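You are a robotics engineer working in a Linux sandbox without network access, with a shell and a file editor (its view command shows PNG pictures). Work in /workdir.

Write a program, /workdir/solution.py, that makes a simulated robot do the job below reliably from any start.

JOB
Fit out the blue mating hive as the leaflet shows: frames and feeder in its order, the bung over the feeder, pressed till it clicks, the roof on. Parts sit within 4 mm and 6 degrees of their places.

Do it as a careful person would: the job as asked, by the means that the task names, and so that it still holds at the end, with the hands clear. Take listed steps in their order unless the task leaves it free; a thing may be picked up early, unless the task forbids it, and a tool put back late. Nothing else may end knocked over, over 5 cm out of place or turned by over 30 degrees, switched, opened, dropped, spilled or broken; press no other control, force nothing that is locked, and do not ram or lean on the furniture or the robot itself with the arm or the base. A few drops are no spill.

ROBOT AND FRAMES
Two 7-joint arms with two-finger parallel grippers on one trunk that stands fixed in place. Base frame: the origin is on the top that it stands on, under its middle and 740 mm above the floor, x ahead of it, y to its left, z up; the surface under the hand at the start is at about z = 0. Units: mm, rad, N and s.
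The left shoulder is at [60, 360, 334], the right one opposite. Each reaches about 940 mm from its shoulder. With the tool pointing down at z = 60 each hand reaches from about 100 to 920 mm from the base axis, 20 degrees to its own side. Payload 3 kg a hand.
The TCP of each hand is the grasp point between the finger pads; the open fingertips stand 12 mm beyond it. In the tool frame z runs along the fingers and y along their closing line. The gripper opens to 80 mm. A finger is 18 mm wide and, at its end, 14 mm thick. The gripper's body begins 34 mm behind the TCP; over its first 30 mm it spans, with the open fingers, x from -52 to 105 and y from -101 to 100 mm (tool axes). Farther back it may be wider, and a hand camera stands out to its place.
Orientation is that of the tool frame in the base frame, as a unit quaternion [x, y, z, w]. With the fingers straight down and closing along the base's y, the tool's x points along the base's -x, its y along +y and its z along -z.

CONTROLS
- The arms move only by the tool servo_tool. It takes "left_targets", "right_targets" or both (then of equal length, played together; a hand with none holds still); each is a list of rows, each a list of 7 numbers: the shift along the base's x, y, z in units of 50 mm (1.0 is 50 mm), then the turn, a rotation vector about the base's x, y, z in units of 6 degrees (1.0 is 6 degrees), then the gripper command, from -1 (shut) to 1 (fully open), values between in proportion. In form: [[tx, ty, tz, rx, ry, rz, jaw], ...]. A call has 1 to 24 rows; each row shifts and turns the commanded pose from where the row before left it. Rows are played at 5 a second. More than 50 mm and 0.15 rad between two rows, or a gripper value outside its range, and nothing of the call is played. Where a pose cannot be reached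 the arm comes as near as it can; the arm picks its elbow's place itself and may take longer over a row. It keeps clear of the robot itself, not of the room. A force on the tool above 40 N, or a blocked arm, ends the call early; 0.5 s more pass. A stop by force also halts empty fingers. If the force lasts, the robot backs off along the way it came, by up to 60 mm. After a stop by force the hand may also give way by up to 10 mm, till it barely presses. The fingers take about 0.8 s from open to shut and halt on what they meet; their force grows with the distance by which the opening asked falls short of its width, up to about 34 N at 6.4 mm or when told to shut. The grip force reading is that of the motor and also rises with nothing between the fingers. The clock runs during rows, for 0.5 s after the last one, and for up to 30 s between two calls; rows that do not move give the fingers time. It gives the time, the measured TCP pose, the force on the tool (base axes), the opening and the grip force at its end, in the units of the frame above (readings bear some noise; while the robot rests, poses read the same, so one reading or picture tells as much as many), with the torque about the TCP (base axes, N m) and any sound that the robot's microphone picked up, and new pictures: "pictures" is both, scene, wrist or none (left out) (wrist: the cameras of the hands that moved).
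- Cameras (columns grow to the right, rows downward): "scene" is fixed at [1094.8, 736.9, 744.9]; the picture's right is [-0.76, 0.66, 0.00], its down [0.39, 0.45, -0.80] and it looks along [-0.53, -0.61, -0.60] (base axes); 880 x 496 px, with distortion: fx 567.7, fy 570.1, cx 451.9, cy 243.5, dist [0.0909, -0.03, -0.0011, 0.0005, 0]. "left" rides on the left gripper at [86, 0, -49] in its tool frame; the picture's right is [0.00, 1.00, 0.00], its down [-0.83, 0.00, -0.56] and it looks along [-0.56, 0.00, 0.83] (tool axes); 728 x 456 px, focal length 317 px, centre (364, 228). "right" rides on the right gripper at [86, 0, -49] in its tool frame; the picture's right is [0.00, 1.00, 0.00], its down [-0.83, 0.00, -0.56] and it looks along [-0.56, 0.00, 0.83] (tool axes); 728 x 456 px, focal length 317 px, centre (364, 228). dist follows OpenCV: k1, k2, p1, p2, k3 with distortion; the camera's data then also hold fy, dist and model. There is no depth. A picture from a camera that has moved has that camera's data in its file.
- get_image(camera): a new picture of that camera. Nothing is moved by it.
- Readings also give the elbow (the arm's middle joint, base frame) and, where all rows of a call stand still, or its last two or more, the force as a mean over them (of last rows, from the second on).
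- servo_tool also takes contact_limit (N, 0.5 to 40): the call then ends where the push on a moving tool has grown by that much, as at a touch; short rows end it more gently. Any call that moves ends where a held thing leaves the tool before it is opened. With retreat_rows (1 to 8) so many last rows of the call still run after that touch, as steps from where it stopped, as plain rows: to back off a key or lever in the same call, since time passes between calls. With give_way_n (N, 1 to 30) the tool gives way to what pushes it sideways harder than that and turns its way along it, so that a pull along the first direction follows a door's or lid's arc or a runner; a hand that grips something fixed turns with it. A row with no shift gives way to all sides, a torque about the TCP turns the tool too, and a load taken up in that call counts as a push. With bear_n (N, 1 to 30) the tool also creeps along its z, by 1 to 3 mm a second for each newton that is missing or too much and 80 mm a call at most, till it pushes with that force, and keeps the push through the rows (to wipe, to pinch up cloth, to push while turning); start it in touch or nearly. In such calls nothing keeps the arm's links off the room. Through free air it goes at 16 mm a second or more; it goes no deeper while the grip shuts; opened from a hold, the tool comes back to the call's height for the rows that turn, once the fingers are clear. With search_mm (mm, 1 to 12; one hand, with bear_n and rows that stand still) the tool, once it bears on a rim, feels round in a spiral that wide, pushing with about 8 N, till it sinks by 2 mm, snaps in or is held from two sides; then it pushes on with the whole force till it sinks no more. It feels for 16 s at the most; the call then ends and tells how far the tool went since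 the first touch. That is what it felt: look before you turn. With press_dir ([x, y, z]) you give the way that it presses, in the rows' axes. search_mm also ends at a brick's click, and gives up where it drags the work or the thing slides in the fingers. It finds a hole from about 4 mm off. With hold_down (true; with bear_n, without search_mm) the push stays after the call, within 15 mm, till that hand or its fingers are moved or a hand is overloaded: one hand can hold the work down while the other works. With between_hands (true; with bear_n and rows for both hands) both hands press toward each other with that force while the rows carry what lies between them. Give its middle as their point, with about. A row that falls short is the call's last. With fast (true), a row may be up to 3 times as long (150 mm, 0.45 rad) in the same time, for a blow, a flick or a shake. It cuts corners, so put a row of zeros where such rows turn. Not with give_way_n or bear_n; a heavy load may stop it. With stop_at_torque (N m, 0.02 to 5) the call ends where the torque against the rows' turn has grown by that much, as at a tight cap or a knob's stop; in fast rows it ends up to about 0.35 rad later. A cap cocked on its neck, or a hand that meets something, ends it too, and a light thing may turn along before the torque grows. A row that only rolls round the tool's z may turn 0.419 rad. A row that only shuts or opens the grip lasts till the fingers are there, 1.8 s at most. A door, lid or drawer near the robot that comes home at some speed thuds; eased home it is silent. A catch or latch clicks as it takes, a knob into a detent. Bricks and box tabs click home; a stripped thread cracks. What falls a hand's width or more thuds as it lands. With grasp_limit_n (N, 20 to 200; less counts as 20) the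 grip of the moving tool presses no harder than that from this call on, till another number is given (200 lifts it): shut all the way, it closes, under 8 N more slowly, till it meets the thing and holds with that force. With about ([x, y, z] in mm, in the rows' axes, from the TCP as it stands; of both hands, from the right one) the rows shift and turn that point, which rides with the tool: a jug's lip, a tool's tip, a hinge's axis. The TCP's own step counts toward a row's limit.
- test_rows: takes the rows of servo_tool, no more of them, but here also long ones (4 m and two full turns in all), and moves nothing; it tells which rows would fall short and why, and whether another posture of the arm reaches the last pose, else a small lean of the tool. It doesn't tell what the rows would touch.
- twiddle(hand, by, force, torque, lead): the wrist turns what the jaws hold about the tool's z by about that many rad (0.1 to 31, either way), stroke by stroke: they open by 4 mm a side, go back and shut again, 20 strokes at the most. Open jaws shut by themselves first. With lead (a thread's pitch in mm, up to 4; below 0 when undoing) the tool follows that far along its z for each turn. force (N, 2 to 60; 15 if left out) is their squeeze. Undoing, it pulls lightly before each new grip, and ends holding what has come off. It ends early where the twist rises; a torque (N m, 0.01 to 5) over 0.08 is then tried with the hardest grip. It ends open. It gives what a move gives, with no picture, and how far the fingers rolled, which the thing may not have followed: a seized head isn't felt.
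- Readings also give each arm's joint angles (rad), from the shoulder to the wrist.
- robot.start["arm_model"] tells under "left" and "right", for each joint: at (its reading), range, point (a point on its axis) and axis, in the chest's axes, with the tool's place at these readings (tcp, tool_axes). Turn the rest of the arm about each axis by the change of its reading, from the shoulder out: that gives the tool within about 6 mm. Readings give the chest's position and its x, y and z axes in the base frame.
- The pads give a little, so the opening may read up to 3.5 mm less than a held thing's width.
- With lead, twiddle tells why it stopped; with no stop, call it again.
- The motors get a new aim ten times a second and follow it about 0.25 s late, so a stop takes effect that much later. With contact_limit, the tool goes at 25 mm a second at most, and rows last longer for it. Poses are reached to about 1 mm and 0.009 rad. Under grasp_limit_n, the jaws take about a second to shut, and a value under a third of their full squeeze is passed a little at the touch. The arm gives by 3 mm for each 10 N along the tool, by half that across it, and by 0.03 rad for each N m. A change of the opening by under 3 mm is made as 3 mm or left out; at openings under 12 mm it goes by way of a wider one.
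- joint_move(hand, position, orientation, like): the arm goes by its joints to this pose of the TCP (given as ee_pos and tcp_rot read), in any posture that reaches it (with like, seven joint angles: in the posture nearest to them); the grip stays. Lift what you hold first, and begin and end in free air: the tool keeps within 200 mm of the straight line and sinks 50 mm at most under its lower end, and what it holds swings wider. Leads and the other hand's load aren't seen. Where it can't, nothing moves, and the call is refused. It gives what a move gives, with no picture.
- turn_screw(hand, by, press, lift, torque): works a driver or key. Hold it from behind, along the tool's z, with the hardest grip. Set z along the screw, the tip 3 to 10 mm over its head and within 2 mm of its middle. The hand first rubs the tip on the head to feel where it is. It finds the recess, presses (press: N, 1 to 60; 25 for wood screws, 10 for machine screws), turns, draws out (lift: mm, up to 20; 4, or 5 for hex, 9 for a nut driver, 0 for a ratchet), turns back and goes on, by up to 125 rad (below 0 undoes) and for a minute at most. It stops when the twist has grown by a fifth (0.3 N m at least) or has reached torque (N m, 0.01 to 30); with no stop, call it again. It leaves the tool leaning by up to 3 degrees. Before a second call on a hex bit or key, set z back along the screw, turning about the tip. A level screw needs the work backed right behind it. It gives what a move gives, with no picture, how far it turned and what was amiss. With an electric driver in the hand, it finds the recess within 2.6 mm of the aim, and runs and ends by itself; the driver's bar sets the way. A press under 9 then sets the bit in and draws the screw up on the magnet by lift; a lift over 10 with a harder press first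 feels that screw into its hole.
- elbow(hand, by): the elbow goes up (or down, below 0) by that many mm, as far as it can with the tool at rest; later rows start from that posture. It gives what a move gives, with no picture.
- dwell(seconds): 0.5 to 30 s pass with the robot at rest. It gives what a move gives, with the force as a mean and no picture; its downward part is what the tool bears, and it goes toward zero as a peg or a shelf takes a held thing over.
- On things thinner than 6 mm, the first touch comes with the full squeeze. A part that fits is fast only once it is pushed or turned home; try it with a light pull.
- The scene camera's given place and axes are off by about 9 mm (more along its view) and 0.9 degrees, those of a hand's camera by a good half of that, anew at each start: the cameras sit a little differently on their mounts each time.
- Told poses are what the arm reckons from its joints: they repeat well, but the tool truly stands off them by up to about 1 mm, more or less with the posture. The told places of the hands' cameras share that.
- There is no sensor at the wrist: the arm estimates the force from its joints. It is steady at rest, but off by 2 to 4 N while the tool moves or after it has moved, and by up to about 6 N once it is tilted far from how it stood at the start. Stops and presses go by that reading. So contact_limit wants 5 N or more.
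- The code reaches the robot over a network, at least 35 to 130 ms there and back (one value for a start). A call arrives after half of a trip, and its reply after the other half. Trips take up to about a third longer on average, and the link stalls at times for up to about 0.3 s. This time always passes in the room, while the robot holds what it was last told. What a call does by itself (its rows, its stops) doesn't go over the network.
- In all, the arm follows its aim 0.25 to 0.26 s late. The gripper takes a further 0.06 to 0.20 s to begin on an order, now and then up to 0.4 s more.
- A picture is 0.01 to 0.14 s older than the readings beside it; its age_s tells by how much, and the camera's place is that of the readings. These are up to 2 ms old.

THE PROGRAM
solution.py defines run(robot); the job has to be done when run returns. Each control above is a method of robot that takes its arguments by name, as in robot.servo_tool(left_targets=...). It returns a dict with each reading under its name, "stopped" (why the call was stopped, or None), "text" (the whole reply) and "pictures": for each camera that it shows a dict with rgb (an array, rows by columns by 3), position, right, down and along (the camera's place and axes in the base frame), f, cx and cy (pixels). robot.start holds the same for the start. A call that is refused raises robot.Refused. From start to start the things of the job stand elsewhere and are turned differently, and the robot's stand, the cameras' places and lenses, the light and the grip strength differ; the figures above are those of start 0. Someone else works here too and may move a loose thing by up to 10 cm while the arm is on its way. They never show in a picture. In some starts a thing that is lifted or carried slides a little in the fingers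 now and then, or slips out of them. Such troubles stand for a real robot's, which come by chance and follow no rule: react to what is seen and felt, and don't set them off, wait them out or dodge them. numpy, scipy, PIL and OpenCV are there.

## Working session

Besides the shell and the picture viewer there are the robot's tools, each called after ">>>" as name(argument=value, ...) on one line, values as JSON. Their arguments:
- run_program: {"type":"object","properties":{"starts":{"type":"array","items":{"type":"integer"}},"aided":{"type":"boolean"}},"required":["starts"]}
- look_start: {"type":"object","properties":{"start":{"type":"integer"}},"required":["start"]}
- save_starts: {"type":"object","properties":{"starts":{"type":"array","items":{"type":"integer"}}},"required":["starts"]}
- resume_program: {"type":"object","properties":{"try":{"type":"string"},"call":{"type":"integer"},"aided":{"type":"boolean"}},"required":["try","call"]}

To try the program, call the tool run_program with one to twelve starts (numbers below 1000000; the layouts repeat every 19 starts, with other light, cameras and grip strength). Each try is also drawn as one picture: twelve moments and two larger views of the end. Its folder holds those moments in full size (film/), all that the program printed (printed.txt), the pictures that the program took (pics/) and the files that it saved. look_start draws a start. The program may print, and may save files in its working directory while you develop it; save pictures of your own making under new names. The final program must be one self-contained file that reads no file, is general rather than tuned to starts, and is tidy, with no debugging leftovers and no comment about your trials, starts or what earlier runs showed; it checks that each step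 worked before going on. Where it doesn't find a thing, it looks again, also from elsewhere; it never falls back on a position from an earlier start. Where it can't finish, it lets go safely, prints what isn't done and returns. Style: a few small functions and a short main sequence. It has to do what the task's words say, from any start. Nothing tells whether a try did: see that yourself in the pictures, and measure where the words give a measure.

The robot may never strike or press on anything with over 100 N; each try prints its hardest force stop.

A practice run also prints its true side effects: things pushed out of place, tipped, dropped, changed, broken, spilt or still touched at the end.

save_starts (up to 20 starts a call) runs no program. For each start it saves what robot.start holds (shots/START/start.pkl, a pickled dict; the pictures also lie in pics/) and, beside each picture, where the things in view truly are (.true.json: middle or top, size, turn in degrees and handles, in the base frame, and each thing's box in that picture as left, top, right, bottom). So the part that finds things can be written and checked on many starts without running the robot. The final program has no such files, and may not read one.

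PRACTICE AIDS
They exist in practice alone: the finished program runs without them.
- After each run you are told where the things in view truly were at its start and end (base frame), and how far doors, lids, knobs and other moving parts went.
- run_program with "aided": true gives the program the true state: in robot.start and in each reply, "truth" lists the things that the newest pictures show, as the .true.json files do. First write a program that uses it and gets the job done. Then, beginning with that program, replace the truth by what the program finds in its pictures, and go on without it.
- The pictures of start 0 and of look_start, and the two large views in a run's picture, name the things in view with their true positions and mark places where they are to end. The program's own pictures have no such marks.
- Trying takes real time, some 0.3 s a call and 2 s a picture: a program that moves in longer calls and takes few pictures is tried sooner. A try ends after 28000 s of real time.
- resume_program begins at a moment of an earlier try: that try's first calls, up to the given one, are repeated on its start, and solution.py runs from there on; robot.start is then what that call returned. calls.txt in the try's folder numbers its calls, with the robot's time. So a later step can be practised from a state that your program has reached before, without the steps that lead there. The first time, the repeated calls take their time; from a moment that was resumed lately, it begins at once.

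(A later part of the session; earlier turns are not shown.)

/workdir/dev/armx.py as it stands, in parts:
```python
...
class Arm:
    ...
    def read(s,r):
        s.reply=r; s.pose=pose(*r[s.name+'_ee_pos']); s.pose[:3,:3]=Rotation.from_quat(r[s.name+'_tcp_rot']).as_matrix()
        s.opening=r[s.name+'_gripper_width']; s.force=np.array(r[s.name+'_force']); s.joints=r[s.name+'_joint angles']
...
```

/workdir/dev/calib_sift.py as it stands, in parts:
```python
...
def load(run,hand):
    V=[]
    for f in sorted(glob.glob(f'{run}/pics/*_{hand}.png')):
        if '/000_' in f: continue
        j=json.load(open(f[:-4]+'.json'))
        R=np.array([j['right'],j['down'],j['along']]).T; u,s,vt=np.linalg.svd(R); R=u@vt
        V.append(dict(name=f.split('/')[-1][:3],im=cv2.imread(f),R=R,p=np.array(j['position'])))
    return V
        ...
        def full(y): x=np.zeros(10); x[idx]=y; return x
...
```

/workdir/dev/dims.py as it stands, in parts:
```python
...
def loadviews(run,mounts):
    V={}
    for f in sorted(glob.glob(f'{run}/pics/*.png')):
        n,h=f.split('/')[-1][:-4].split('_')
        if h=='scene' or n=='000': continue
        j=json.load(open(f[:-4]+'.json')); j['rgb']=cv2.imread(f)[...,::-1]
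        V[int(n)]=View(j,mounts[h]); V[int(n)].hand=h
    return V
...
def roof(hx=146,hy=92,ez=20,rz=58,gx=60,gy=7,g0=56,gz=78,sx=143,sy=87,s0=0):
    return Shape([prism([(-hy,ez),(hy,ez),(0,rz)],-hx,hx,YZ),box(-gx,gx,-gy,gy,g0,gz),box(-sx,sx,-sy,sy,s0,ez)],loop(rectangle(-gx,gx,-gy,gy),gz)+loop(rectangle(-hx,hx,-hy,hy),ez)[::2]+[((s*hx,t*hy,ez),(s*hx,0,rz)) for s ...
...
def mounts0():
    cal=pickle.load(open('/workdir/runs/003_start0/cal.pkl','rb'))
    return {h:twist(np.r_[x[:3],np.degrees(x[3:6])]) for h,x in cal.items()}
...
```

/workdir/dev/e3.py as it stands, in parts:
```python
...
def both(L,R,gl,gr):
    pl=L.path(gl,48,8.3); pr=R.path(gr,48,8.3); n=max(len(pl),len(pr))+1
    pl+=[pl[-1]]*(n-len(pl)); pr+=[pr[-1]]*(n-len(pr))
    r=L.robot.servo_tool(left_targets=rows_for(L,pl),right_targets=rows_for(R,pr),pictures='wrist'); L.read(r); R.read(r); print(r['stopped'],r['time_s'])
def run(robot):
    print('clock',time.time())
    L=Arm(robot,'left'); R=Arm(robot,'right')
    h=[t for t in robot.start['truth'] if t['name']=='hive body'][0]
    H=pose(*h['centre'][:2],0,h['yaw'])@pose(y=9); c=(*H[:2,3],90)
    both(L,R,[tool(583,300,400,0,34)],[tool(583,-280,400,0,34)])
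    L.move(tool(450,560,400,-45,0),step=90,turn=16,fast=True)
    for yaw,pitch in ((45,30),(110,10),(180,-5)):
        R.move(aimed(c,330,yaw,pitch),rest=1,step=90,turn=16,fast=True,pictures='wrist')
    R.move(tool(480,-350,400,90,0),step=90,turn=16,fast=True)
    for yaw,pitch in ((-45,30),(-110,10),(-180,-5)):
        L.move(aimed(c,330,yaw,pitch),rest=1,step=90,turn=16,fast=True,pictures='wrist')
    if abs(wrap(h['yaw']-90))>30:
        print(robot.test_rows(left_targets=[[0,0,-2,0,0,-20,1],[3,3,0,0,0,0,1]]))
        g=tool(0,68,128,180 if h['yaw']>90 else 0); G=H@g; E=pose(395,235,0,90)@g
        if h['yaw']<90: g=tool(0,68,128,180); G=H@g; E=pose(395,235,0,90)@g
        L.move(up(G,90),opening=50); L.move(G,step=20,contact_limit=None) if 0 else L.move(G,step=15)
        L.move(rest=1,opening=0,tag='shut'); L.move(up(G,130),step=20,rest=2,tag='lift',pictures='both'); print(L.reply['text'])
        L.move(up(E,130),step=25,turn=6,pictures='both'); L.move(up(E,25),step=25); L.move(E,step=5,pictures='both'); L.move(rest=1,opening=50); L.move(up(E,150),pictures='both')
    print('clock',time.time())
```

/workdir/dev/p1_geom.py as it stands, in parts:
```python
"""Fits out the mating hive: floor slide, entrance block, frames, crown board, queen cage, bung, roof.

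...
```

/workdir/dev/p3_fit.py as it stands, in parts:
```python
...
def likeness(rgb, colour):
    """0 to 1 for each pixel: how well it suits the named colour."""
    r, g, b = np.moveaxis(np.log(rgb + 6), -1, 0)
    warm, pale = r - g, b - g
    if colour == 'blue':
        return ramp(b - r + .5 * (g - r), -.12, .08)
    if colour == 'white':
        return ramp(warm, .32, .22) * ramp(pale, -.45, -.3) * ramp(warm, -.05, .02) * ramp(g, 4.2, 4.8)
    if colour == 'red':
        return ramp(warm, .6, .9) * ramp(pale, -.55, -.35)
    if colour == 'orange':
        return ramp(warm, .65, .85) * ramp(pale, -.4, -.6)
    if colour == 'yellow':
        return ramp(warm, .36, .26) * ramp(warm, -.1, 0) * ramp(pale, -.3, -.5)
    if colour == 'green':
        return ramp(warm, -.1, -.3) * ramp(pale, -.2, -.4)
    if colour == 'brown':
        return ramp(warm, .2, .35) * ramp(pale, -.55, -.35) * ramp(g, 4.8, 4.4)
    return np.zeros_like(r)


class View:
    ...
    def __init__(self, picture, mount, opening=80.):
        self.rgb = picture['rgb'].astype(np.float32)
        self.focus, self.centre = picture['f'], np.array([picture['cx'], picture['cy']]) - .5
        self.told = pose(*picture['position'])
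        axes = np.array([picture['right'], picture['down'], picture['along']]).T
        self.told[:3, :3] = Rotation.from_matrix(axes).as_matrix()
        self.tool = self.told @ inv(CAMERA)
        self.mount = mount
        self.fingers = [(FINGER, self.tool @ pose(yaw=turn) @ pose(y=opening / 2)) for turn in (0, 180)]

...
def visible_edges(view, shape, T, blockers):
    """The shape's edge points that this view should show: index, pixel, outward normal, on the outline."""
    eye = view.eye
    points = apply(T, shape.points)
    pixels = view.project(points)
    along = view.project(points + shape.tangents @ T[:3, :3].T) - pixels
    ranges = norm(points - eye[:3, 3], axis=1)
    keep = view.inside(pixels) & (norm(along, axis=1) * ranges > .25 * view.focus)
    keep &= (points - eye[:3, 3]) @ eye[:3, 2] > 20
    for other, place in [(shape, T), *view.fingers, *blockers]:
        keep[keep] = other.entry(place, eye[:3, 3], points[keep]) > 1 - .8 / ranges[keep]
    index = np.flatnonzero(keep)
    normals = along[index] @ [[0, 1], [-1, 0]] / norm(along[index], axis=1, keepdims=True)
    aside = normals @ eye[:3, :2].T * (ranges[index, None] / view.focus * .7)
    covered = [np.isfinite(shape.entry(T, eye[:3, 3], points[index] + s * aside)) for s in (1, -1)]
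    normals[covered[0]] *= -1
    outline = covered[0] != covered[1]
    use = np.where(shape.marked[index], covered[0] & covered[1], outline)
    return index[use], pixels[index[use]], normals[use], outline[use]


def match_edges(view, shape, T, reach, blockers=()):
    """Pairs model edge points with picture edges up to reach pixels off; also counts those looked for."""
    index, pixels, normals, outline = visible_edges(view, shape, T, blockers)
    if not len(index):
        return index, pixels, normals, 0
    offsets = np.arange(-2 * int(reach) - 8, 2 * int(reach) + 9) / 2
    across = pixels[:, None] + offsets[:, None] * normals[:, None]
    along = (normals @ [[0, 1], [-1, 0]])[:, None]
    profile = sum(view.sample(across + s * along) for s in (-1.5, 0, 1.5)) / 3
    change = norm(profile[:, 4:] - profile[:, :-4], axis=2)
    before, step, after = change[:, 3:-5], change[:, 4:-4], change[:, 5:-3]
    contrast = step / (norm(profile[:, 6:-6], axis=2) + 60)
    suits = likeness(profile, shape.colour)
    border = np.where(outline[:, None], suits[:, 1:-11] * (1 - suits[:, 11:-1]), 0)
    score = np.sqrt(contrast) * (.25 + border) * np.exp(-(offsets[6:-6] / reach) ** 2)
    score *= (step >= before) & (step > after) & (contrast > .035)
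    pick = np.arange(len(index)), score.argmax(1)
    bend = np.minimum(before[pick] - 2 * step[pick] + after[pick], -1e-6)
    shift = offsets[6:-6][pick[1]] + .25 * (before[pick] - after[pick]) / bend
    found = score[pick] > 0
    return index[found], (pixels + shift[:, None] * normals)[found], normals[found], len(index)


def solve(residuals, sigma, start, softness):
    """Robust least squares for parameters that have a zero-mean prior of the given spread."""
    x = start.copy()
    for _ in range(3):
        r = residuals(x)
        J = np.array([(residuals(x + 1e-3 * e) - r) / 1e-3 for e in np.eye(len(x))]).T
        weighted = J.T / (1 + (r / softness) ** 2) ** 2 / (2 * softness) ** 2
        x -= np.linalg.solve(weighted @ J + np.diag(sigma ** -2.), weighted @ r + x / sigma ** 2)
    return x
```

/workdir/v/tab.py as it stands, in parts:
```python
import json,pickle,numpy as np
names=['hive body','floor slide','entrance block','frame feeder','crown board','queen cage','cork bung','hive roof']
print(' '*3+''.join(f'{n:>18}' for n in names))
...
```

View /workdir/v/a.png

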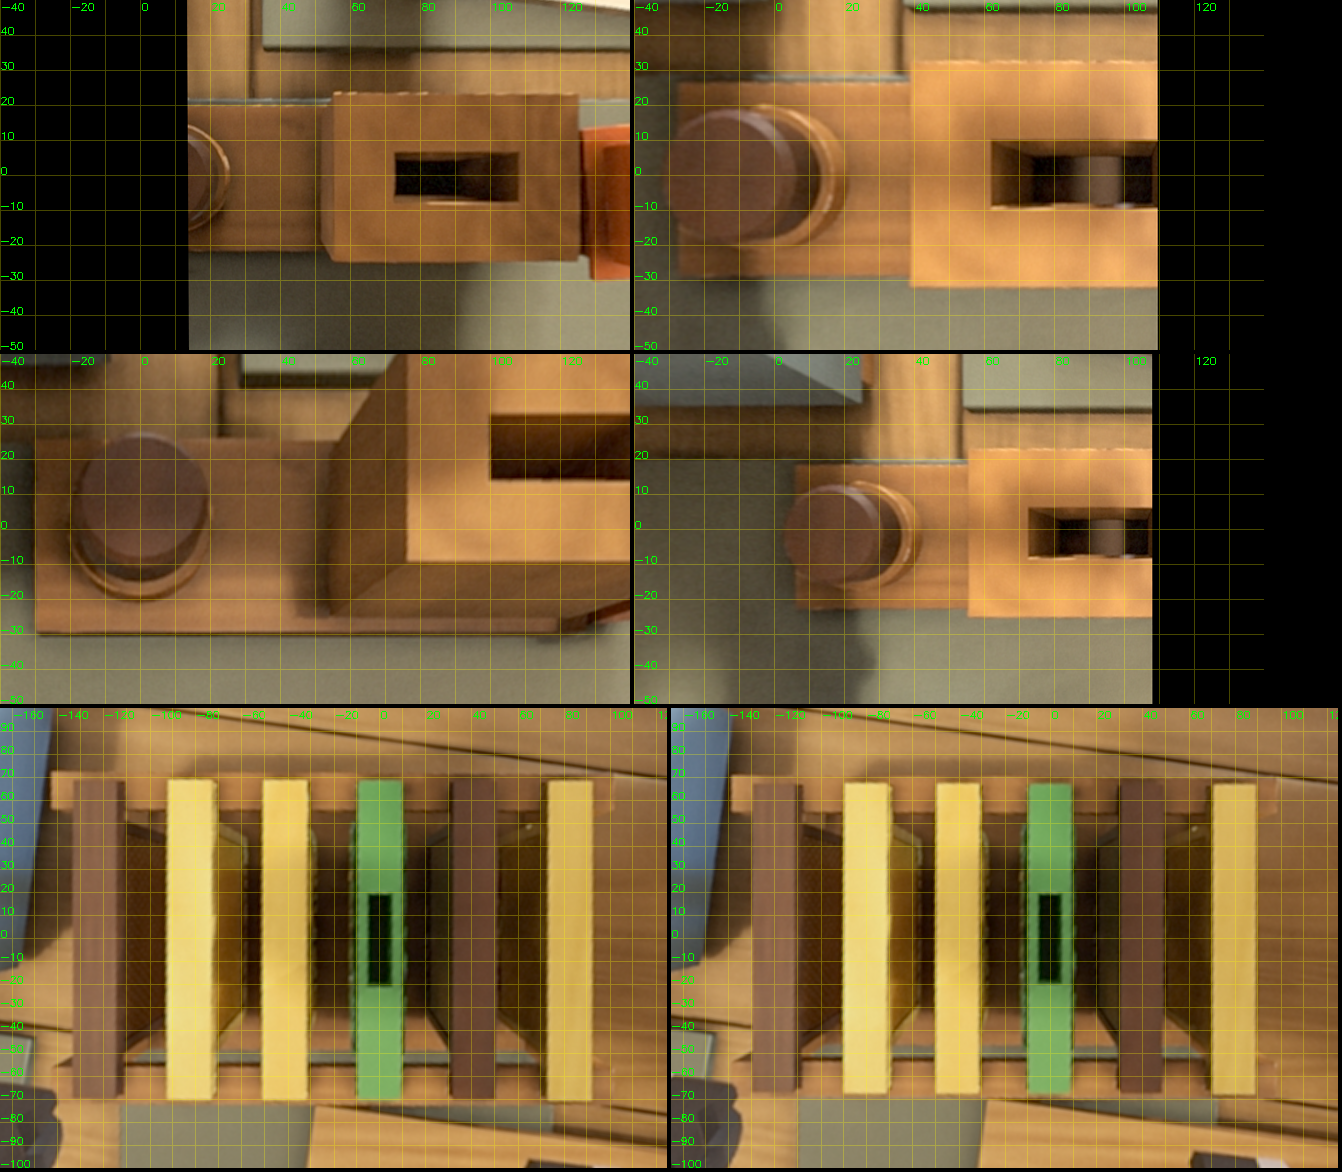

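```bash
mkdir -p /workdir/src && cd /workdir && cat > src/s1_geom.py <<'E'
"""Fits out the mating hive: floor slide, entrance block, frames, crown board, queen cage, bung, roof.

Things are found by fitting models of their edges to the hand cameras' pictures. A held part is lined
up with its place in one picture that shows both. Poses are 4 x 4 matrices; units are mm and degrees.
"""
from dataclasses import dataclass
from itertools import product

import cv2
import numpy as np
from scipy.spatial import ConvexHull
from scipy.spatial.transform import Rotation

inv = np.linalg.inv
norm = np.linalg.norm


class Setback(Exception):
    """A step did not work."""


# ---------------------------------------------------------------- poses

def pose(x=0., y=0., z=0., yaw=0., pitch=0., roll=0.):
    T = np.eye(4)
    T[:3, :3] = Rotation.from_euler('ZYX', [yaw, pitch, roll], degrees=True).as_matrix()
    T[:3, 3] = x, y, z
    return T


def twist(step):
    """The pose for a shift and a rotation vector."""
    T = np.eye(4)
    T[:3, :3] = cv2.Rodrigues(np.radians(step[3:]))[0]
    T[:3, 3] = step[:3]
    return T


def step_between(A, B):
    """The shift and the rotation vector, in the base's axes, that lead from pose A to pose B."""
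    turn = Rotation.from_matrix(B[:3, :3] @ A[:3, :3].T)
    return np.r_[B[:3, 3] - A[:3, 3], turn.as_rotvec(degrees=True)]


def close(A, B, distance, angle):
    step = step_between(A, B)
    return norm(step[:3]) <= distance and norm(step[3:]) <= angle


def apply(T, points):
    return np.asarray(points, float) @ T[:3, :3].T + T[:3, 3]


def heading(T):
    return np.degrees(np.arctan2(T[1, 0], T[0, 0]))


def wrap(angle):
    return (angle + 180) % 360 - 180


def raised(T, height):
    return pose(z=height) @ T


DOWN = pose(pitch=180)


def tool(x, y, z, yaw=0., lean=0., roll=0.):
    """A tool pose. At yaw 0 the camera is on the robot's side; a lean above 0 lifts the camera."""
    return pose(x, y, z, yaw, lean, roll) @ DOWN


def tool_angles(T):
    return Rotation.from_matrix((T @ DOWN)[:3, :3]).as_euler('ZYX', degrees=True)


# ---------------------------------------------------------------- shapes

XY, XZ, YZ = (0, 1, 2), (0, 2, 1), (1, 2, 0)


def prism(outline, low, high, axes=XY):
    corners = np.zeros((2, len(outline), 3))
    corners[:, :, axes[:2]] = outline
    corners[:, :, axes[2]] = [[low], [high]]
    return corners


def rectangle(x0, x1, y0, y1):
    return [(x0, y0), (x1, y0), (x1, y1), (x0, y1)]


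def circle(x, radius):
    return [(x + radius * np.cos(a), radius * np.sin(a)) for a in np.arange(24) * np.pi / 12]


def tongue(half, length, cut_x, cut_y):
    """Outline of a plate whose leading corners are cut off."""
    right = [(half, 0), (half, length - cut_y), (half - cut_x, length)]
    return right + [(-x, y) for x, y in right[::-1]]


def box(x0, x1, y0, y1, z0, z1):
    return prism(rectangle(x0, x1, y0, y1), z0, z1)


def loop(outline, level, axes=XY):
    ring = prism(outline, level, level, axes)[0]
    return list(zip(ring, np.roll(ring, -1, 0)))


class Shape:
    """Convex solids, whose edges count where they form the outline, and lines that count on a face.

    Cores are solids that have no edges to look for.
    """

    def __init__(self, solids, lines=(), colour=None, spacing=4., cores=()):
        self.colour = colour
        bodies = [s.reshape(-1, 3) for s in [*solids, *cores]]
        self.corners = np.concatenate(bodies)
        self.radius = norm(self.corners[:, :2], axis=1).max()
        self.planes = [np.unique(ConvexHull(b).equations.round(6), axis=0) for b in bodies]
        edges = [(a, b, True) for a, b in lines]
        for low, high in solids:
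            for starts, ends in ((low, np.roll(low, -1, 0)), (high, np.roll(high, -1, 0)), (low, high)):
                edges += [(a, b, False) for a, b in zip(starts, ends)]
        samples = []
        for a, b, marked in edges:
            a, way = np.array(a, float), np.subtract(b, a)
            count = max(1, int(norm(way) / spacing))
            samples += [(a + way * (k + .5) / count, way / norm(way), marked) for k in range(count)]
        self.points, self.tangents, self.marked = map(np.array, zip(*samples))

    def entry(self, T, eye, targets):
        """How far along each ray from eye (0) to its target (1) the shape begins; inf for a miss."""
        back = inv(T)
        eye = apply(back, eye)
        rays = apply(back, targets) - eye
        first = np.full(len(rays), np.inf)
        for planes in self.planes:
            slope = planes[:, :3] @ rays.T + 1e-12
            cross = -(planes[:, :3] @ eye + planes[:, 3])[:, None] / slope
            enter = np.where(slope < 0, cross, 0).max(0)
            leave = np.where(slope > 0, cross, np.inf).min(0)
            first = np.minimum(first, np.where(enter < leave, enter, np.inf))
        return first

    def tops(self, points):
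        """The height of the shape over these points; -inf beside it."""
        return 1e6 * (1 - self.entry(np.eye(4), [0, 0, 1e6], points * [1, 1, 0]))

    def gap(self, T, points):
        """The least distance of the points from the shape and from the room beneath it."""
        local = apply(inv(T), points).T
        sides = [p[p[:, 2] > -.5] for p in self.planes]
        return min((p[:, :3] @ local + p[:, 3:]).max(0).min() for p in sides)
E
cat > src/s2_parts.py <<'E'


def hive_shape():
    walls = [box(-134, 134, -78, -69.3, 12, 157), box(-134, 134, 69.3, 78, 12, 157),
             box(-134, -124.8, -78, 78, 12, 157), box(124.8, 134, -78, 78, 12, 157)]
    lining = [box(-134, 134, -78, -58, 12, 138), box(-134, 134, 58, 78, 12, 138), box(-134, 134, -78, 78, 12, 20),
              box(-134, -118, -78, 78, 12, 149), box(118, 134, -78, 78, 12, 149)]
    rim = loop(rectangle(-134, 134, -78, 78), 157) + loop(rectangle(-124.8, 124.8, -69.3, 69.3), 157)
    notches = [((x + side, 58 * end, 149), (x + side, 67.5 * end, 149))
               for x, side, end in product(range(-90, 91, 36), (-9.5, 9.5), (-1, 1))]
    landing = rectangle(28.4, 112, -95.5, -78)
    front = (loop(rectangle(-76.2, 76.2, 20.2, 29.5), -78, XZ) + loop(rectangle(34.6, 105.8, 44, 61.6), -78, XZ)[1:]
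             + loop(landing, 38) + loop(landing, 44))
    return Shape(walls + [prism(landing, 38, 44)], rim + notches + front, 'blue', 4, lining)


def frame_shape(colour, thickness):
    return Shape([box(-9, 9, -67, 67, -10, 0)], loop(rectangle(-9, 9, -67, 67), 0), colour, 3,
                 [box(-thickness / 2, thickness / 2, -53, 53, -94, -10)])


def crown_shape():
    lines = (loop(rectangle(-42.8, -29.2, -17.2, 17.2), 8) + loop(circle(90, 12.7), 8)
             + loop(rectangle(11.3, 25.8, -34, 34), 28) + loop(rectangle(-124, 124, -68.5, 68.5), 8))
    return Shape([box(-124, 124, -68.5, 68.5, 0, 8), box(11.3, 25.8, -34, 34, 8, 28)], lines, 'wood')


def roof_shape():
    gable = [(-92, 22), (92, 22), (92, 24), (0, 57), (-92, 24)]
    lines = (loop(rectangle(-60, 60, -7.7, 7.7), 78) + [((-146, 0, 57), (146, 0, 57))]
             + loop(gable, -146, YZ)[2:4] + loop(gable, 146, YZ)[2:4] + loop(rectangle(-146, 146, -92, 92), 24)[::2])
    return Shape([prism(gable, -146, 146, YZ), box(-60, 60, -7.7, 7.7, 54, 78), box(-140, 140, -86, 86, 0, 22)],
                 lines, 'metal')


SLIDE = Shape([prism(tongue(75.5, 130, 3.4, 8), 0, 7.2), box(-40, 40, -5, 0, 0, 13), box(-6, 6, -46, -5, 0, 21.5)],
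              colour='white', spacing=3)
BLOCK = Shape([prism(tongue(34.7, 19, 2, 3), 0, 16), box(-39, 39, -4, 0, 7, 20), box(-6, 6, -30, -4, 0, 18)],
              colour='red', spacing=2)
CAGE = Shape([box(-6.5, 6.5, -17, 17, 0, 52.5), box(-11, 11, -22, 22, 52.5, 55.4), box(-6.2, 6.2, -16, 16, 55.4, 72)],
             colour='orange', spacing=2)
BUNG = Shape([prism(circle(0, 17), 8, 21)], colour='brown', spacing=2, cores=[prism(circle(0, 12.5), 0, 22)])
STAND = Shape([box(-35, 35, -24, 24, 0, 66)], loop(rectangle(-35, 35, -24, 24), 66)
              + loop(rectangle(-17.5, 17.5, -7, 7), 66), 'wood', 3)
RACK_BAY = Shape([box(-24, 24, -73, -54, -116, -6), box(-24, 24, 54, 73, -116, -6)])

CAMERA = pose(86, 0, -49, 90, 0, -34.3)
FINGER = Shape([box(-11, 11, -2, 17, -14, 14), prism([(3, -14), (17, -14), (33, -45), (3, -45)], -13, 13, YZ)])
E
cat > src/s3_see.py <<'E'


# ---------------------------------------------------------------- seeing

def ramp(value, low, high):
    return np.clip((value - low) / (high - low), 0, 1)


def likeness(rgb, colour):
    """0 to 1 for each pixel: how well it suits the named colour."""
    r, g, b = np.moveaxis(np.log(rgb + 6), -1, 0)
    warm, pale = r - g, b - g
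    if colour == 'blue':
        return ramp(b - r + .5 * (g - r), -.12, .08)
    if colour == 'white':
        return ramp(warm, .32, .22) * ramp(pale, -.45, -.3) * ramp(warm, -.05, .02) * ramp(g, 4.2, 4.8)
    if colour == 'red':
        return ramp(warm, .6, .9) * ramp(pale, -.55, -.35)
    if colour == 'orange':
        return ramp(warm, .65, .85) * ramp(pale, -.4, -.6)
    if colour == 'yellow':
        return ramp(warm, .36, .26) * ramp(warm, -.1, 0) * ramp(pale, -.3, -.5)
    if colour == 'green':
        return ramp(warm, -.1, -.3) * ramp(pale, -.2, -.4)
    if colour == 'brown':
        return ramp(warm, .2, .35) * ramp(pale, -.55, -.35) * ramp(g, 4.8, 4.4)
    if colour == 'wood':
        return ramp(warm, .15, .3) * ramp(pale, -.3, -.45)
    return ramp(warm, .35, .25) * ramp(pale, -.45, -.3)


class View:
    """One picture of a hand camera. Its true pose, eye, is the told one corrected by the mount's error."""

    def __init__(self, picture, mount, opening):
        self.rgb = picture['rgb'].astype(np.float32)
        self.focus, self.centre = picture['f'], np.array([picture['cx'], picture['cy']]) - .5
        self.told = pose(*picture['position'])
        axes = np.array([picture['right'], picture['down'], picture['along']]).T
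        self.told[:3, :3] = Rotation.from_matrix(axes).as_matrix()
        self.eye = self.told @ mount
        self.tool = self.told @ inv(CAMERA)
        self.fingers = [(FINGER, self.tool @ pose(yaw=turn) @ pose(y=opening / 2)) for turn in (0, 180)]

    def project(self, points, eye):
        local = apply(inv(eye), points)
        return local[..., :2] / np.maximum(local[..., 2:], 1) * self.focus + self.centre

    def inside(self, pixels):
        return ((pixels > 4) & (pixels < np.array(self.rgb.shape[1::-1]) - 5)).all(-1)

    def sample(self, pixels):
        pixels = pixels.astype(np.float32)
        return cv2.remap(self.rgb, pixels[..., 0], pixels[..., 1], cv2.INTER_LINEAR, None, cv2.BORDER_REPLICATE)

    def shows(self, points, eye, blockers):
        """Which of the points are in the picture and hidden by nothing."""
        shown = self.inside(self.project(points, eye)) & ((points - eye[:3, 3]) @ eye[:3, 2] > 20)
        limit = 1 - .8 / norm(points - eye[:3, 3], axis=1)
        for shape, T in [*blockers, *self.fingers]:
            shown[shown] = shape.entry(T, eye[:3, 3], points[shown]) > limit[shown]
        return shown


def visible_edges(view, eye, shape, T, blockers):
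    """The shape's edge points that this view should show: index, pixel, outward normal, on the outline."""
    points = apply(T, shape.points)
    index = np.flatnonzero(view.shows(points, eye, [(shape, T), *blockers]))
    points = points[index]
    pixels = view.project(points, eye)
    along = view.project(points + shape.tangents[index] @ T[:3, :3].T, eye) - pixels
    grain = norm(points - eye[:3, 3], axis=1) / view.focus
    normals = along @ [[0, 1], [-1, 0]] / (norm(along, axis=1, keepdims=True) + 1e-9)
    aside = normals @ eye[:3, :2].T * .7 * grain[:, None]
    before, behind = [np.isfinite(shape.entry(T, eye[:3, 3], points + s * aside)) for s in (1, -1)]
    normals[before] *= -1
    outline = before != behind
    use = np.where(shape.marked[index], before & behind, outline) & (norm(along, axis=1) * grain > .25)
    return index[use], pixels[use], normals[use], outline[use]


def match_edges(view, eye, shape, T, blockers, reach):
    """Pairs model edge points with picture edges up to reach pixels off; also counts those looked for."""
    index, pixels, normals, outline = visible_edges(view, eye, shape, T, blockers)
    if not len(index):
        return index, pixels, normals, 0
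    offsets = np.arange(-2 * reach - 8, 2 * reach + 9) / 2
    across = pixels[:, None] + offsets[:, None] * normals[:, None]
    along = (normals @ [[0, 1], [-1, 0]])[:, None]
    profile = sum(view.sample(across + s * along) for s in (-1.5, 0, 1.5)) / 3
    change = norm(profile[:, 4:] - profile[:, :-4], axis=2)
    before, step, after = change[:, 3:-5], change[:, 4:-4], change[:, 5:-3]
    contrast = step / (norm(profile[:, 6:-6], axis=2) + 60)
    suits = likeness(profile, shape.colour)
    border = np.where(outline[:, None], suits[:, 1:-11] * (1 - suits[:, 11:-1]), 0)
    score = np.sqrt(contrast) * (.25 + border) * np.exp(-(offsets[6:-6] / reach) ** 2)
    score *= (step >= before) & (step > after) & (contrast > .035)
    pick = np.arange(len(index)), score.argmax(1)
    bend = np.minimum(before[pick] - 2 * step[pick] + after[pick], -1e-6)
    shift = offsets[6:-6][pick[1]] + .25 * (before[pick] - after[pick]) / bend
    found = score[pick] > 0
    return index[found], (pixels + shift[:, None] * normals)[found], normals[found], len(index)


def solve(residuals, sigma, start, softness):
    """Robust least squares for parameters that have a zero-mean prior of the given spread."""
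    x = start.copy()
    r = residuals(x)
    J = np.array([(residuals(x + 1e-3 * e) - r) / 1e-3 for e in np.eye(len(x))]).T
    for _ in range(5):
        weighted = J.T / (1 + (r / softness) ** 2) ** 2 / (2 * softness) ** 2
        x -= np.linalg.solve(weighted @ J + np.diag(sigma ** -2.), weighted @ r + x / sigma ** 2)
        r = residuals(x)
    return x


@dataclass
class Guess:
    """A shape near the pose T, uncertain by sigma along and about the axes of a pivot."""
    shape: Shape
    T: np.ndarray
    sigma: tuple
    pivot: np.ndarray = None
    found: int = 0
    sought: int = 0

    def moved(self, step):
        pivot = self.T if self.pivot is None else self.pivot
        return pivot @ twist(step) @ inv(pivot) @ self.T

    @property
    def support(self):
        return self.found / (self.sought + 5)


def fit(views, guesses, blockers=(), slack=(.01, .01), reaches=(8, 5, 3, 2)):
    """Moves the guesses onto the pictures' edges; returns the shift of the camera, which may be slack."""
    spreads = [np.repeat(slack, 3)] + [np.repeat((.3, .06), 3) / (1 if len(views) > 1 else 100)] * len(views)
    sigma = np.concatenate(spreads + [g.sigma for g in guesses])
    x = np.zeros(len(sigma))

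    def unpack(x):
        shared, *steps = x.reshape(-1, 6)
        return ([v.eye @ twist(shared) @ twist(s) for v, s in zip(views, steps)],
                [g.moved(s) for g, s in zip(guesses, steps[len(views):])])

    def errors(x):
        eyes, poses = unpack(x)
        return [((views[i].project(apply(poses[j], guesses[j].shape.points[index]), eyes[i]) - pixels) * normals).sum(1)
                for (i, j), (index, pixels, normals, _) in matches.items()]

    for reach in reaches:
        eyes, poses = unpack(x)
        placed = [(g.shape, T) for g, T in zip(guesses, poses)]
        matches = {(i, j): match_edges(views[i], eyes[i], *placed[j], [*placed[:j], *placed[j + 1:], *blockers], reach)
                   for i, j in product(range(len(views)), range(len(guesses)))}
        x = solve(lambda x: np.concatenate(errors(x)), sigma, x, reach / 2.5)
    for ((_, j), match), error in zip(matches.items(), errors(x)):
        guesses[j].found += (abs(error) < 1).sum()
        guesses[j].sought += match[3]
    for guess, T in zip(guesses, unpack(x)[1]):
        guess.T = T
    return twist(x[:6])


def top_probes(shape):
    """Points on the shape's upper edges with their directions, and points on its upper faces."""
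    on_top = (abs(shape.tops(shape.points * .998) - shape.points[:, 2]) < 1) | shape.marked
    edges = np.flatnonzero(on_top & (shape.points[:, 2] > shape.tops(shape.points * 1.002) - 1)
                           & (abs(shape.tangents[:, 2]) < .5))
    edges = edges[::max(1, len(edges) // 70)]
    faces = np.random.default_rng(0).uniform(shape.corners.min(0), shape.corners.max(0), (600, 3))
    faces[:, 2] = shape.tops(faces)
    faces = faces[np.isfinite(faces[:, 2])][:40]
    return shape.points[edges], np.arctan2(shape.tangents[edges, 1], shape.tangents[edges, 0]), faces


def rectified(view, xs, ys, z, colour):
    """Maps of a level plane: how well each cell suits an edge in 12 directions, and the colour."""
    pixels = view.project(np.stack(np.broadcast_arrays(xs[:, None], ys, z), -1), view.eye)
    flat = view.sample(pixels)
    dx, dy = np.gradient(np.log(flat + 25), axis=(0, 1))
    xx, xy, yy = [(a * b).sum(2) for a, b in ((dx, dx), (dx, dy), (dy, dy))]
    shown = view.inside(pixels)
    even, odd = [cv2.blur(m * shown / (xx + yy + .02), (2, 2)) for m in (yy - xx, -2 * xy)]
    maps = [even * np.cos(a) + odd * np.sin(a) for a in np.arange(12) * np.pi / 6]
    return np.float32(maps + [likeness(flat, colour) * shown])


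def search(view, shape, z, area, turn, count):
    """The likeliest poses of an upright shape at height z in an area; it repeats after the given turn."""
    cell = 1.6 + shape.radius / 80
    pad = int(shape.radius / cell) + 2
    xs, ys = [np.arange(low - pad * cell, high + pad * cell, cell) for low, high in area]
    edges, directions, faces = top_probes(shape)
    probes = np.vstack([edges, faces])
    levels, layers = np.unique(((probes[:, 2] - probes[:, 2].max()) / 6).round(), return_inverse=True)
    maps = [rectified(view, xs, ys, z + probes[layers == k, 2].mean(), shape.colour) for k in range(len(levels))]
    rows, columns = len(xs) - 2 * pad, len(ys) - 2 * pad
    best, best_yaw = np.zeros((2, rows, columns), np.float32)
    for yaw in np.arange(0, turn, np.degrees(1.6 * cell / shape.radius)):
        cells = (apply(pose(yaw=yaw), probes)[:, :2] / cell).round().astype(int) + pad
        kinds = np.r_[((np.degrees(directions) + yaw) / 15).round().astype(int) % 12, [12] * len(faces)]
        sums = np.zeros((2, rows, columns), np.float32)
        for layer, kind, (i, j) in zip(layers, kinds, cells):
            sums[kind // 12] += maps[layer][kind, i:i + rows, j:j + columns]
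        score = sums[0] * (sums[1] + .1 * len(faces))
        best_yaw[score > best] = yaw
        best = np.maximum(best, score)
    peaks = np.argwhere((best == cv2.dilate(best, np.ones((7, 7)))) & (best > .4 * best.max()))
    peaks = peaks[np.argsort(-best[tuple(peaks.T)])[:count]]
    return [pose(xs[i + pad], ys[j + pad], z, best_yaw[i, j]) for i, j in peaks]
E
cat > dev/dv.py <<'E'
# dev helpers on top of the solution's source parts
import sys,json,glob,pickle,time,os
for _f in sorted(glob.glob('/workdir/src/s[1-9]*.py')): exec(compile(open(_f).read(),_f,'exec'))
np.set_printoptions(suppress=True,linewidth=200,precision=2)
def loadpic(f):
    j=json.load(open(f[:-4]+'.json')); j['rgb']=cv2.imread(f)[...,::-1]; return j
def loadviews(run,mounts=None,opening=80,first=False):
    V={}
    for f in sorted(glob.glob(f'{run}/pics/*.png')):
        n,h=f.split('/')[-1][:-4].split('_')
        if h=='scene' or (n=='000' and not first): continue
        v=View(loadpic(f),mounts[h] if mounts else np.eye(4),opening); v.hand=h; V[int(n),h[0]]=v
    return V
def mounts0():
    cal=pickle.load(open('/workdir/runs/003_start0/cal.pkl','rb'))
    return {h:twist(np.r_[x[:3],np.degrees(x[3:6])]) for h,x in cal.items()}
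def untwist(T): return step_between(np.eye(4),T)
def draw(v,items,crop=True,sc=2,eye=None,blockers=(),r=1):
    eye=v.eye if eye is None else eye
    im=cv2.resize((255*(v.rgb[...,::-1]/255)**.7).astype(np.uint8),None,fx=sc,fy=sc,interpolation=cv2.INTER_CUBIC); A=[np.zeros((0,2))]
    for k,(sh,T) in enumerate(items):
        i,px,n,o=visible_edges(v,eye,sh,T,[*items[:k],*items[k+1:],*blockers]); A.append(px)
        for p in px: cv2.circle(im,tuple(((p+.5)*sc*16-8).astype(int)),int(16*r),[(255,255,0),(255,0,255),(0,255,0)][k%3],-1,cv2.LINE_AA,4)
    A=np.vstack(A)
    if crop and len(A):
        a=np.maximum(A.min(0)-12,0)*sc; b=(A.max(0)+12)*sc; im=im[int(a[1]):int(b[1]),int(a[0]):int(b[0])]
    return im
def stack(ims,horiz=False):
    if horiz: return stack([i.transpose(1,0,2) for i in ims]).transpose(1,0,2)
    w=max(i.shape[1] for i in ims)
    return np.vstack([np.pad(i,((0,4),(0,w-i.shape[1]),(0,0))) for i in ims])
def flow(ims,W=1500):
    rows=[[]]
    for i in ims:
        if rows[-1] and sum(j.shape[1]+4 for j in rows[-1])+i.shape[1]>W: rows.append([])
        rows[-1].append(i)
    return stack([stack(r,True) for r in rows])
def ortho(v,T,ex,ey,o,xr,yr,sc,grid=10,eye=None):
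    X,Y=np.meshgrid(np.arange(xr[0],xr[1],1/sc),np.arange(yr[1],yr[0],-1/sc))
    uv=v.project(apply(T,np.array(o)+X[...,None]*np.array(ex)+Y[...,None]*np.array(ey)),v.eye if eye is None else eye).astype(np.float32)
    im=cv2.remap(np.ascontiguousarray(v.rgb[...,::-1]),uv[...,0],uv[...,1],cv2.INTER_CUBIC).clip(0,255)
    im=(255*(im/255.)**.7).astype(np.uint8); g=im.copy()
    for x in range(int(np.ceil(xr[0]/grid))*grid,int(xr[1]),grid):
        c=int(round((x-xr[0])*sc)); cv2.line(g,(c,0),(c,im.shape[0]),(0,255,255),1)
        if sc*grid>35 or x%(2*grid)==0:
            for q in (im,g): cv2.putText(q,str(x),(c+1,10),0,.35,(0,255,0),1)
    for y in range(int(np.ceil(yr[0]/grid))*grid,int(yr[1]),grid):
        c=int(round((yr[1]-y)*sc)); cv2.line(g,(0,c),(im.shape[1],c),(0,255,255),1)
        for q in (im,g): cv2.putText(q,str(y),(0,c-1),0,.35,(0,255,0),1)
    return cv2.addWeighted(im,.72,g,.28,0)
EX,EY,EZ=np.eye(3)
def truth(start):
    """true poses (my origins) of a layout"""
    T={}
    for c in ('scene','left','right'):
        for t in json.load(open(f'/workdir/shots/{start%19}/pics/000_{c}.true.json'))['things']:
            T[t['name'],tuple(t['centre'])]=t
    out=[]
    for (n,c),t in T.items():
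        P=pose(c[0],c[1],t['foot_top_z'][0],t['yaw'])
        if n=='hive body': out.append(('hive',P@pose(y=9)))
        elif n=='floor slide': out.append(('slide',P@pose(y=-42)))
        elif n=='entrance block': out.append(('block',pose(c[0],c[1],10,t['yaw'])@pose(y=5)))
        elif 'frame' in n: out.append(({'y':'yellow','b':'brown','f':'green'}[n[0]],raised(P,94)))
        elif n=='crown board': out.append(('crown',P))
        elif n=='queen cage': out.append(('cage',P))
        elif n=='cork bung': out+=[('bung',P),('stand',pose(c[0],c[1],0,t['yaw']-90)@pose(90))]
        elif n=='hive roof': out.append(('roof',pose(c[0],c[1],10,t['yaw'])))
    return out
SH=dict(hive=hive_shape(),slide=SLIDE,block=BLOCK,yellow=frame_shape('yellow',16),brown=frame_shape('brown',16),green=frame_shape('green',24),crown=crown_shape(),cage=CAGE,bung=BUNG,stand=STAND,roof=roof_shape())
E
cat > v/t1.py <<'E'
exec(open('dev/dv.py').read())
j=loadpic('shots/0/pics/000_left.png'); v=View(j,np.eye(4),80); print(v.tool)
# calibration on the hive
for run,st in [(f'runs/005_start{s}',s) for s in (5,15,2,10,13,9)]:
    V=loadviews(run); H=dict(truth(st))['hive']
    for h in 'lr':
        ks=[k for k in V if k[1]==h and k[0]<=11]
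        for use in (ks,ks[1:]):
            t=time.time(); g=Guess(SH['hive'],H@pose(4,-5,0,1),(10,10,.2,.05,.05,3))
            m=fit([V[k] for k in use],[g],slack=(8,.6),reaches=(16,10,6,4,3,2,2))
            print(st,h,len(use),untwist(m),'hive err',untwist(inv(H)@g.T),g.found,g.sought,'%.1fs'%(time.time()-t))
V=loadviews('runs/003_start0'); H=dict(truth(0))['hive']; print('ref',untwist(mounts0()['right']))
for use in ([3,6,8,11],[3,8,15],[6,8,11]):
    g=Guess(SH['hive'],H,(10,10,.2,.05,.05,3)); m=fit([V[k,'r'] for k in use],[g],slack=(8,.6),reaches=(16,10,6,4,3,2,2)); print(untwist(m),untwist(inv(H)@g.T),g.found,g.sought)
E
python3 v/t1.py
```

```text
[[ -1.     0.    -0.   546.1 ]
 [  0.     1.    -0.   409.17]
 [  0.    -0.    -1.   316.7 ]
 [  0.     0.     0.     1.  ]]
5 l 4 [-0.45  3.64  2.    0.29 -0.99 -0.53] hive err [ 0.95 -0.5  -0.   -0.   -0.01  0.21] 2243 2333 0.2s
5 l 3 [-0.4   3.74  1.99  0.31 -0.99 -0.48] hive err [ 0.9  -0.49 -0.   -0.   -0.01  0.17] 1843 1915 0.2s
5 r 4 [ 2.8  -0.74  1.86  0.03  0.2  -0.22] hive err [ 0.75 -0.11  0.   -0.01  0.02  0.12] 1791 1830 0.2s
5 r 3 [ 2.63 -0.77  1.86  0.03  0.24 -0.25] hive err [ 0.81 -0.06  0.   -0.01  0.02  0.15] 1712 1742 0.2s
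15 l 4 [ -4.69   1.95 -19.2   -0.17   0.19   0.05] hive err [-1.26 -0.8  -0.01 -0.01  0.05 -0.07] 1988 2043 0.2s
15 l 3 [-4.6   4.03 -9.84  0.07  0.26  0.02] hive err [ 3.82 -3.33 -0.02 -0.01  0.   -0.06] 810 1664 0.1s
15 r 4 [-3.87 -1.54  4.11 -0.72  0.27  0.14] hive err [-0.35 -1.34  0.   -0.03  0.02 -0.24] 2228 2339 0.2s
15 r 3 [-4.25 -1.51  4.15 -0.71  0.34 -0.02] hive err [-0.55 -1.57  0.   -0.03  0.02 -0.07] 2005 2114 0.2s
2 l 4 [ 3.39  5.72  8.44  0.14  0.11 -0.06] hive err [-0.26 -0.23  0.    0.01  0.05  0.45] 2149 2211 0.2s
2 l 3 [ 2.82  5.81  8.42  0.16  0.17 -0.63] hive err [-0.11 -0.09 -0.    0.01  0.01  1.04] 1705 1729 0.1s
2 r 4 [ 1.63  2.87 -9.23  0.21  0.11  0.26] hive err [1.38 0.3  0.   0.02 0.02 0.39] 2393 2493 0.2s
2 r 3 [ 1.83  2.9  -9.29  0.22  0.07  0.25] hive err [ 1.37  0.26 -0.    0.02  0.01  0.39] 1621 1666 0.1s
10 l 4 [ 0.01 -0.21  3.21  0.42  0.6  -0.09] hive err [ 0.75 -0.64  0.   -0.04  0.02  0.17] 2363 2465 0.2s
10 l 3 [-0.16 -0.58  3.25  0.35  0.61 -0.24] hive err [ 0.8  -0.54 -0.   -0.01  0.02  0.33] 1667 1724 0.1s
10 r 4 [ 1.68  5.19 -0.11  0.67 -0.11  0.05] hive err [ 1.42  1.38 -0.01  0.01  0.01  0.11] 1897 1963 0.2s
10 r 3 [ 1.37  5.13 -0.06  0.67 -0.06 -0.12] hive err [ 1.33  1.55 -0.01  0.01  0.01  0.28] 1705 1754 0.2s
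13 l 4 [-1.18  0.21 -3.15  0.09  0.26 -0.35] hive err [ 0.95  0.49 -0.01  0.04  0.02  0.49] 2278 2431 0.2s
13 l 3 [-0.94  0.6  -3.23  0.18  0.2  -0.33] hive err [ 1.02  0.47 -0.01  0.02  0.    0.46] 1585 1706 0.1s
13 r 4 [-1.83 -3.61  3.45  0.26 -0.66 -0.11] hive err [2.07 2.67 0.01 0.04 0.03 0.42] 1889 1946 0.2s
13 r 3 [-2.44 -3.6   3.44  0.29 -0.53 -0.26] hive err [1.84 2.92 0.01 0.04 0.03 0.6 ] 1732 1783 0.2s
9 l 4 [-0.81  0.67 -0.81  0.29 -0.01 -0.12] hive err [-0.6   0.04  0.    0.02  0.   -0.31] 2361 2431 0.2s
9 l 3 [-1.04  0.87 -0.87  0.33  0.03 -0.18] hive err [-0.59  0.03  0.    0.01 -0.   -0.22] 1664 1703 0.2s
9 r 4 [-4.77 -0.57 -5.53 -0.15 -0.46 -0.45] hive err [ 0.91 -0.06 -0.    0.01  0.02 -0.24] 2078 2151 0.2s
9 r 3 [-4.78 -0.54 -5.52 -0.14 -0.47 -0.5 ] hive err [ 0.89 -0.06 -0.    0.01  0.02 -0.2 ] 1898 1960 0.2s
ref [ 4.67  2.31 13.19  0.18 -0.23 -0.45]
[ 4.51  1.58 13.27  0.02 -0.22 -0.54] [-1.36 -0.7   0.03 -0.    0.01  0.4 ] 2332 2385
[ 4.15  1.45 13.29 -0.01 -0.13 -0.6 ] [-1.3  -0.57  0.04 -0.01  0.01  0.47] 1507 1563
[ 5.25  1.5  13.25  0.01 -0.36 -0.28] [-1.41 -0.72  0.01 -0.    0.01  0.11] 1865 1915
```

```bash
cd /workdir; cat > v/t2.py <<'E'
exec(open('dev/dv.py').read())
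for s in range(8):
    d=pickle.load(open(f'shots/{s}/start.pkl','rb'))
    for h in ('left','right'):
        v=View(d['pictures'][h],np.eye(4),80); T=pose(*d[h+'_ee_pos']); T[:3,:3]=Rotation.from_quat(d[h+'_tcp_rot']).as_matrix()
        print(s,h,untwist(inv(T)@v.tool),d['pictures'][h]['position'],d[h+'_ee_pos'],d['pictures'][h]['along'])
print(d['text'][:3000])
E
python3 v/t2.py
```

```text
0 left [ 0.5  -0.63  0.    0.03  0.    0.07] [460.1 409.3 365.7] [546.6, 409.8, 316.7] [ 0.56 -0.   -0.83]
0 right [ 0.09 -1.31 -0.21  0.02 -0.    0.01] [396.6 -49.9 434.2] [482.7, -48.8, 385.0] [ 0.56 -0.   -0.83]
1 left [-1.09 -0.03 -0.01 -0.04  0.01  0.09] [297.8 508.7 458.9] [382.6, 508.8, 409.7] [ 0.56  0.   -0.83]
1 right [-0.52  1.16 -0.16 -0.04  0.1   0.05] [473.8  39.9 374.2] [559.2, 38.7, 324.9] [ 0.56  0.   -0.83]
2 left [-0.52  0.01  0.24  0.12  0.1   0.01] [505.4 303.9 439.1] [590.8, 303.6, 390.2] [ 0.56 -0.   -0.83]
2 right [-0.25  0.61  0.25  0.05  0.17  0.03] [ 478.2 -173.1  422. ] [563.8, -173.8, 373.0] [ 0.56 -0.   -0.83]
3 left [ 0.32  0.59  0.11 -0.    0.03 -0.01] [285.  533.3 426.3] [371.2, 533.0, 377.2] [ 0.56  0.   -0.83]
3 right [ 1.06  0.47  0.11 -0.08  0.07 -0.07] [396.7  40.1 420.1] [483.7, 39.8, 371.1] [ 0.56  0.   -0.83]
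4 left [-0.34  0.19  0.38  0.09  0.19 -0.05] [283.3 561.5 455.2] [368.8, 561.3, 406.3] [ 0.56 -0.   -0.83]
4 right [ 0.02  0.9   0.2   0.08  0.14 -0.11] [470.2  67.  366.5] [556.1, 66.2, 317.5] [ 0.56 -0.   -0.83]
5 left [ 0.69  0.49  0.16 -0.03 -0.01  0.02] [378.3 485.2 357.2] [464.9, 484.7, 308.2] [ 0.56  0.   -0.83]
5 right [ 1.07 -0.45  0.14  0.01  0.07 -0.04] [467.4  76.7 382.2] [554.5, 77.3, 333.4] [ 0.56  0.   -0.83]
6 left [ 0.83 -0.44 -0.12  0.02 -0.08  0.07] [347.8 528.  420.4] [434.7, 528.5, 371.4] [ 0.56  0.   -0.83]
6 right [ 0.1  -1.59 -0.11  0.05 -0.   -0.05] [395.9  50.3 430.8] [482.0, 52.1, 381.7] [ 0.56  0.   -0.83]
7 left [ 1.17  0.51  0.22 -0.06  0.08  0.08] [342.8 551.6 408.5] [429.9, 551.1, 359.6] [ 0.56 -0.   -0.83]
7 right [ 1.2  -0.84 -0.23 -0.01  0.11  0.03] [461.8 108.8 397.1] [548.9, 109.6, 347.7] [ 0.56 -0.   -0.83]
time_s: 0.0
left_ee_pos: [429.9, 551.1, 359.6]
left_tcp_rot: [-0.001, 1.0, -0.001, 0.0]
left_force: [0.4, 0.1, 0.0]
left_ft_torque: [0.0, 0.04, 0.0]
left_gripper_width: 79.9
left_grip_force: 0.1
left_joint angles: [-0.443, -0.422, -0.03, 2.435, -0.012, 1.129, -0.464]
left_elbow: [9.9, 339.1, 656.0]
right_ee_pos: [548.9, 109.6, 347.7]
right_tcp_rot: [0.0, 1.0, 0.0, 0.0]
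right_force: [-0.2, 0.0, 0.2]
right_ft_torque: [0.0, -0.03, 0.0]
right_gripper_width: 79.9
right_grip_force: 0.1
right_joint angles: [0.679, 0.401, 0.106, 1.482, -0.044, 1.262, 0.791]
right_elbow: [209.1, -228.0, 593.1]
chest position: [-0.0, -0.0, 333.9]
chest axes: [[1.0, 0.0004, 0.0], [-0.0004, 1.0, 0.0], [0.0, 0.0, 1.0]]
```

```bash
cd /workdir; cat > v/t2.py <<'E'
exec(open('dev/dv.py').read())
V=loadviews('runs/005_start5',first=True)
for k,v in V.items(): print(k,v.tool[:3,3],tool_angles(v.tool))
V=loadviews('runs/004_start0',first=True)
for k,v in list(V.items())[:14]: print(k,v.tool[:3,3],tool_angles(v.tool))
E
python3 v/t2.py
```

```text
(0, 'l') [464.21 485.19 308.04] [-0.02  0.1   0.03]
(0, 'r') [553.43  76.85 333.26] [ 0.04 -0.04  0.1 ]
(1, 'l') [581.86 300.78 399.92] [ 0.17 33.96  0.06]
(1, 'r') [ 582.08 -280.79  399.68] [-0.1  34.01 -0.01]
(3, 'r') [343.55 239.38 338.14] [41.43 30.49  0.15]
(5, 'r') [345.86 165.47 332.02] [106.82  10.45   1.15]
(6, 'r') [444.12 221.32 307.93] [176.86  -4.69   1.99]
(9, 'l') [323.84 250.72 333.34] [-44.95  30.03   0.17]
(10, 'l') [326.6  324.41 327.58] [-110.19   10.1    -0.06]
(11, 'l') [425.3  268.49 303.98] [179.93  -4.93   0.13]
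(18, 'l') [305.16 200.29 259.89] [-0.99  0.14 -0.16]
(19, 'l') [326.45 233.94 259.42] [-89.78   0.39   0.14]
(21, 'l') [327.59 232.92 133.13] [-89.42   0.25   0.62]
(23, 'l') [326.08 234.34 279.13] [-90.1    0.05   0.16]
(0, 'l') [546.1  409.17 316.7 ] [-0.07  0.   -0.03]
(0, 'r') [482.6  -50.11 385.21] [-0.13 -0.   -0.02]
(4, 'l') [518.8  135.44 431.4 ] [-90.12 -49.76   0.21]
(6, 'l') [518.74 135.53 431.27] [-90.08 -49.74   0.2 ]
(16, 'l') [518.61 135.83 430.96] [-90.09 -49.74   0.18]
(17, 'r') [ 559.96 -131.41  329.95] [90.1  -0.1  -0.14]
(20, 'l') [518.62 135.83 430.97] [-90.09 -49.75   0.19]
(22, 'l') [518.62 135.83 431.07] [-90.09 -49.74   0.19]
(39, 'l') [518.51 135.53 430.86] [-90.09 -49.74   0.19]
(40, 'r') [ 558.65 -130.17  348.54] [90.35  0.31  0.61]
(55, 'l') [518.43 135.73 430.87] [-90.09 -49.75   0.2 ]
(56, 'r') [ 560.24 -132.41  350.38] [90.28  0.01  0.17]
(59, 'l') [518.52 135.53 430.86] [-90.09 -49.74   0.2 ]
(74, 'l') [518.52 135.63 430.77] [-90.09 -49.75   0.2 ]
```

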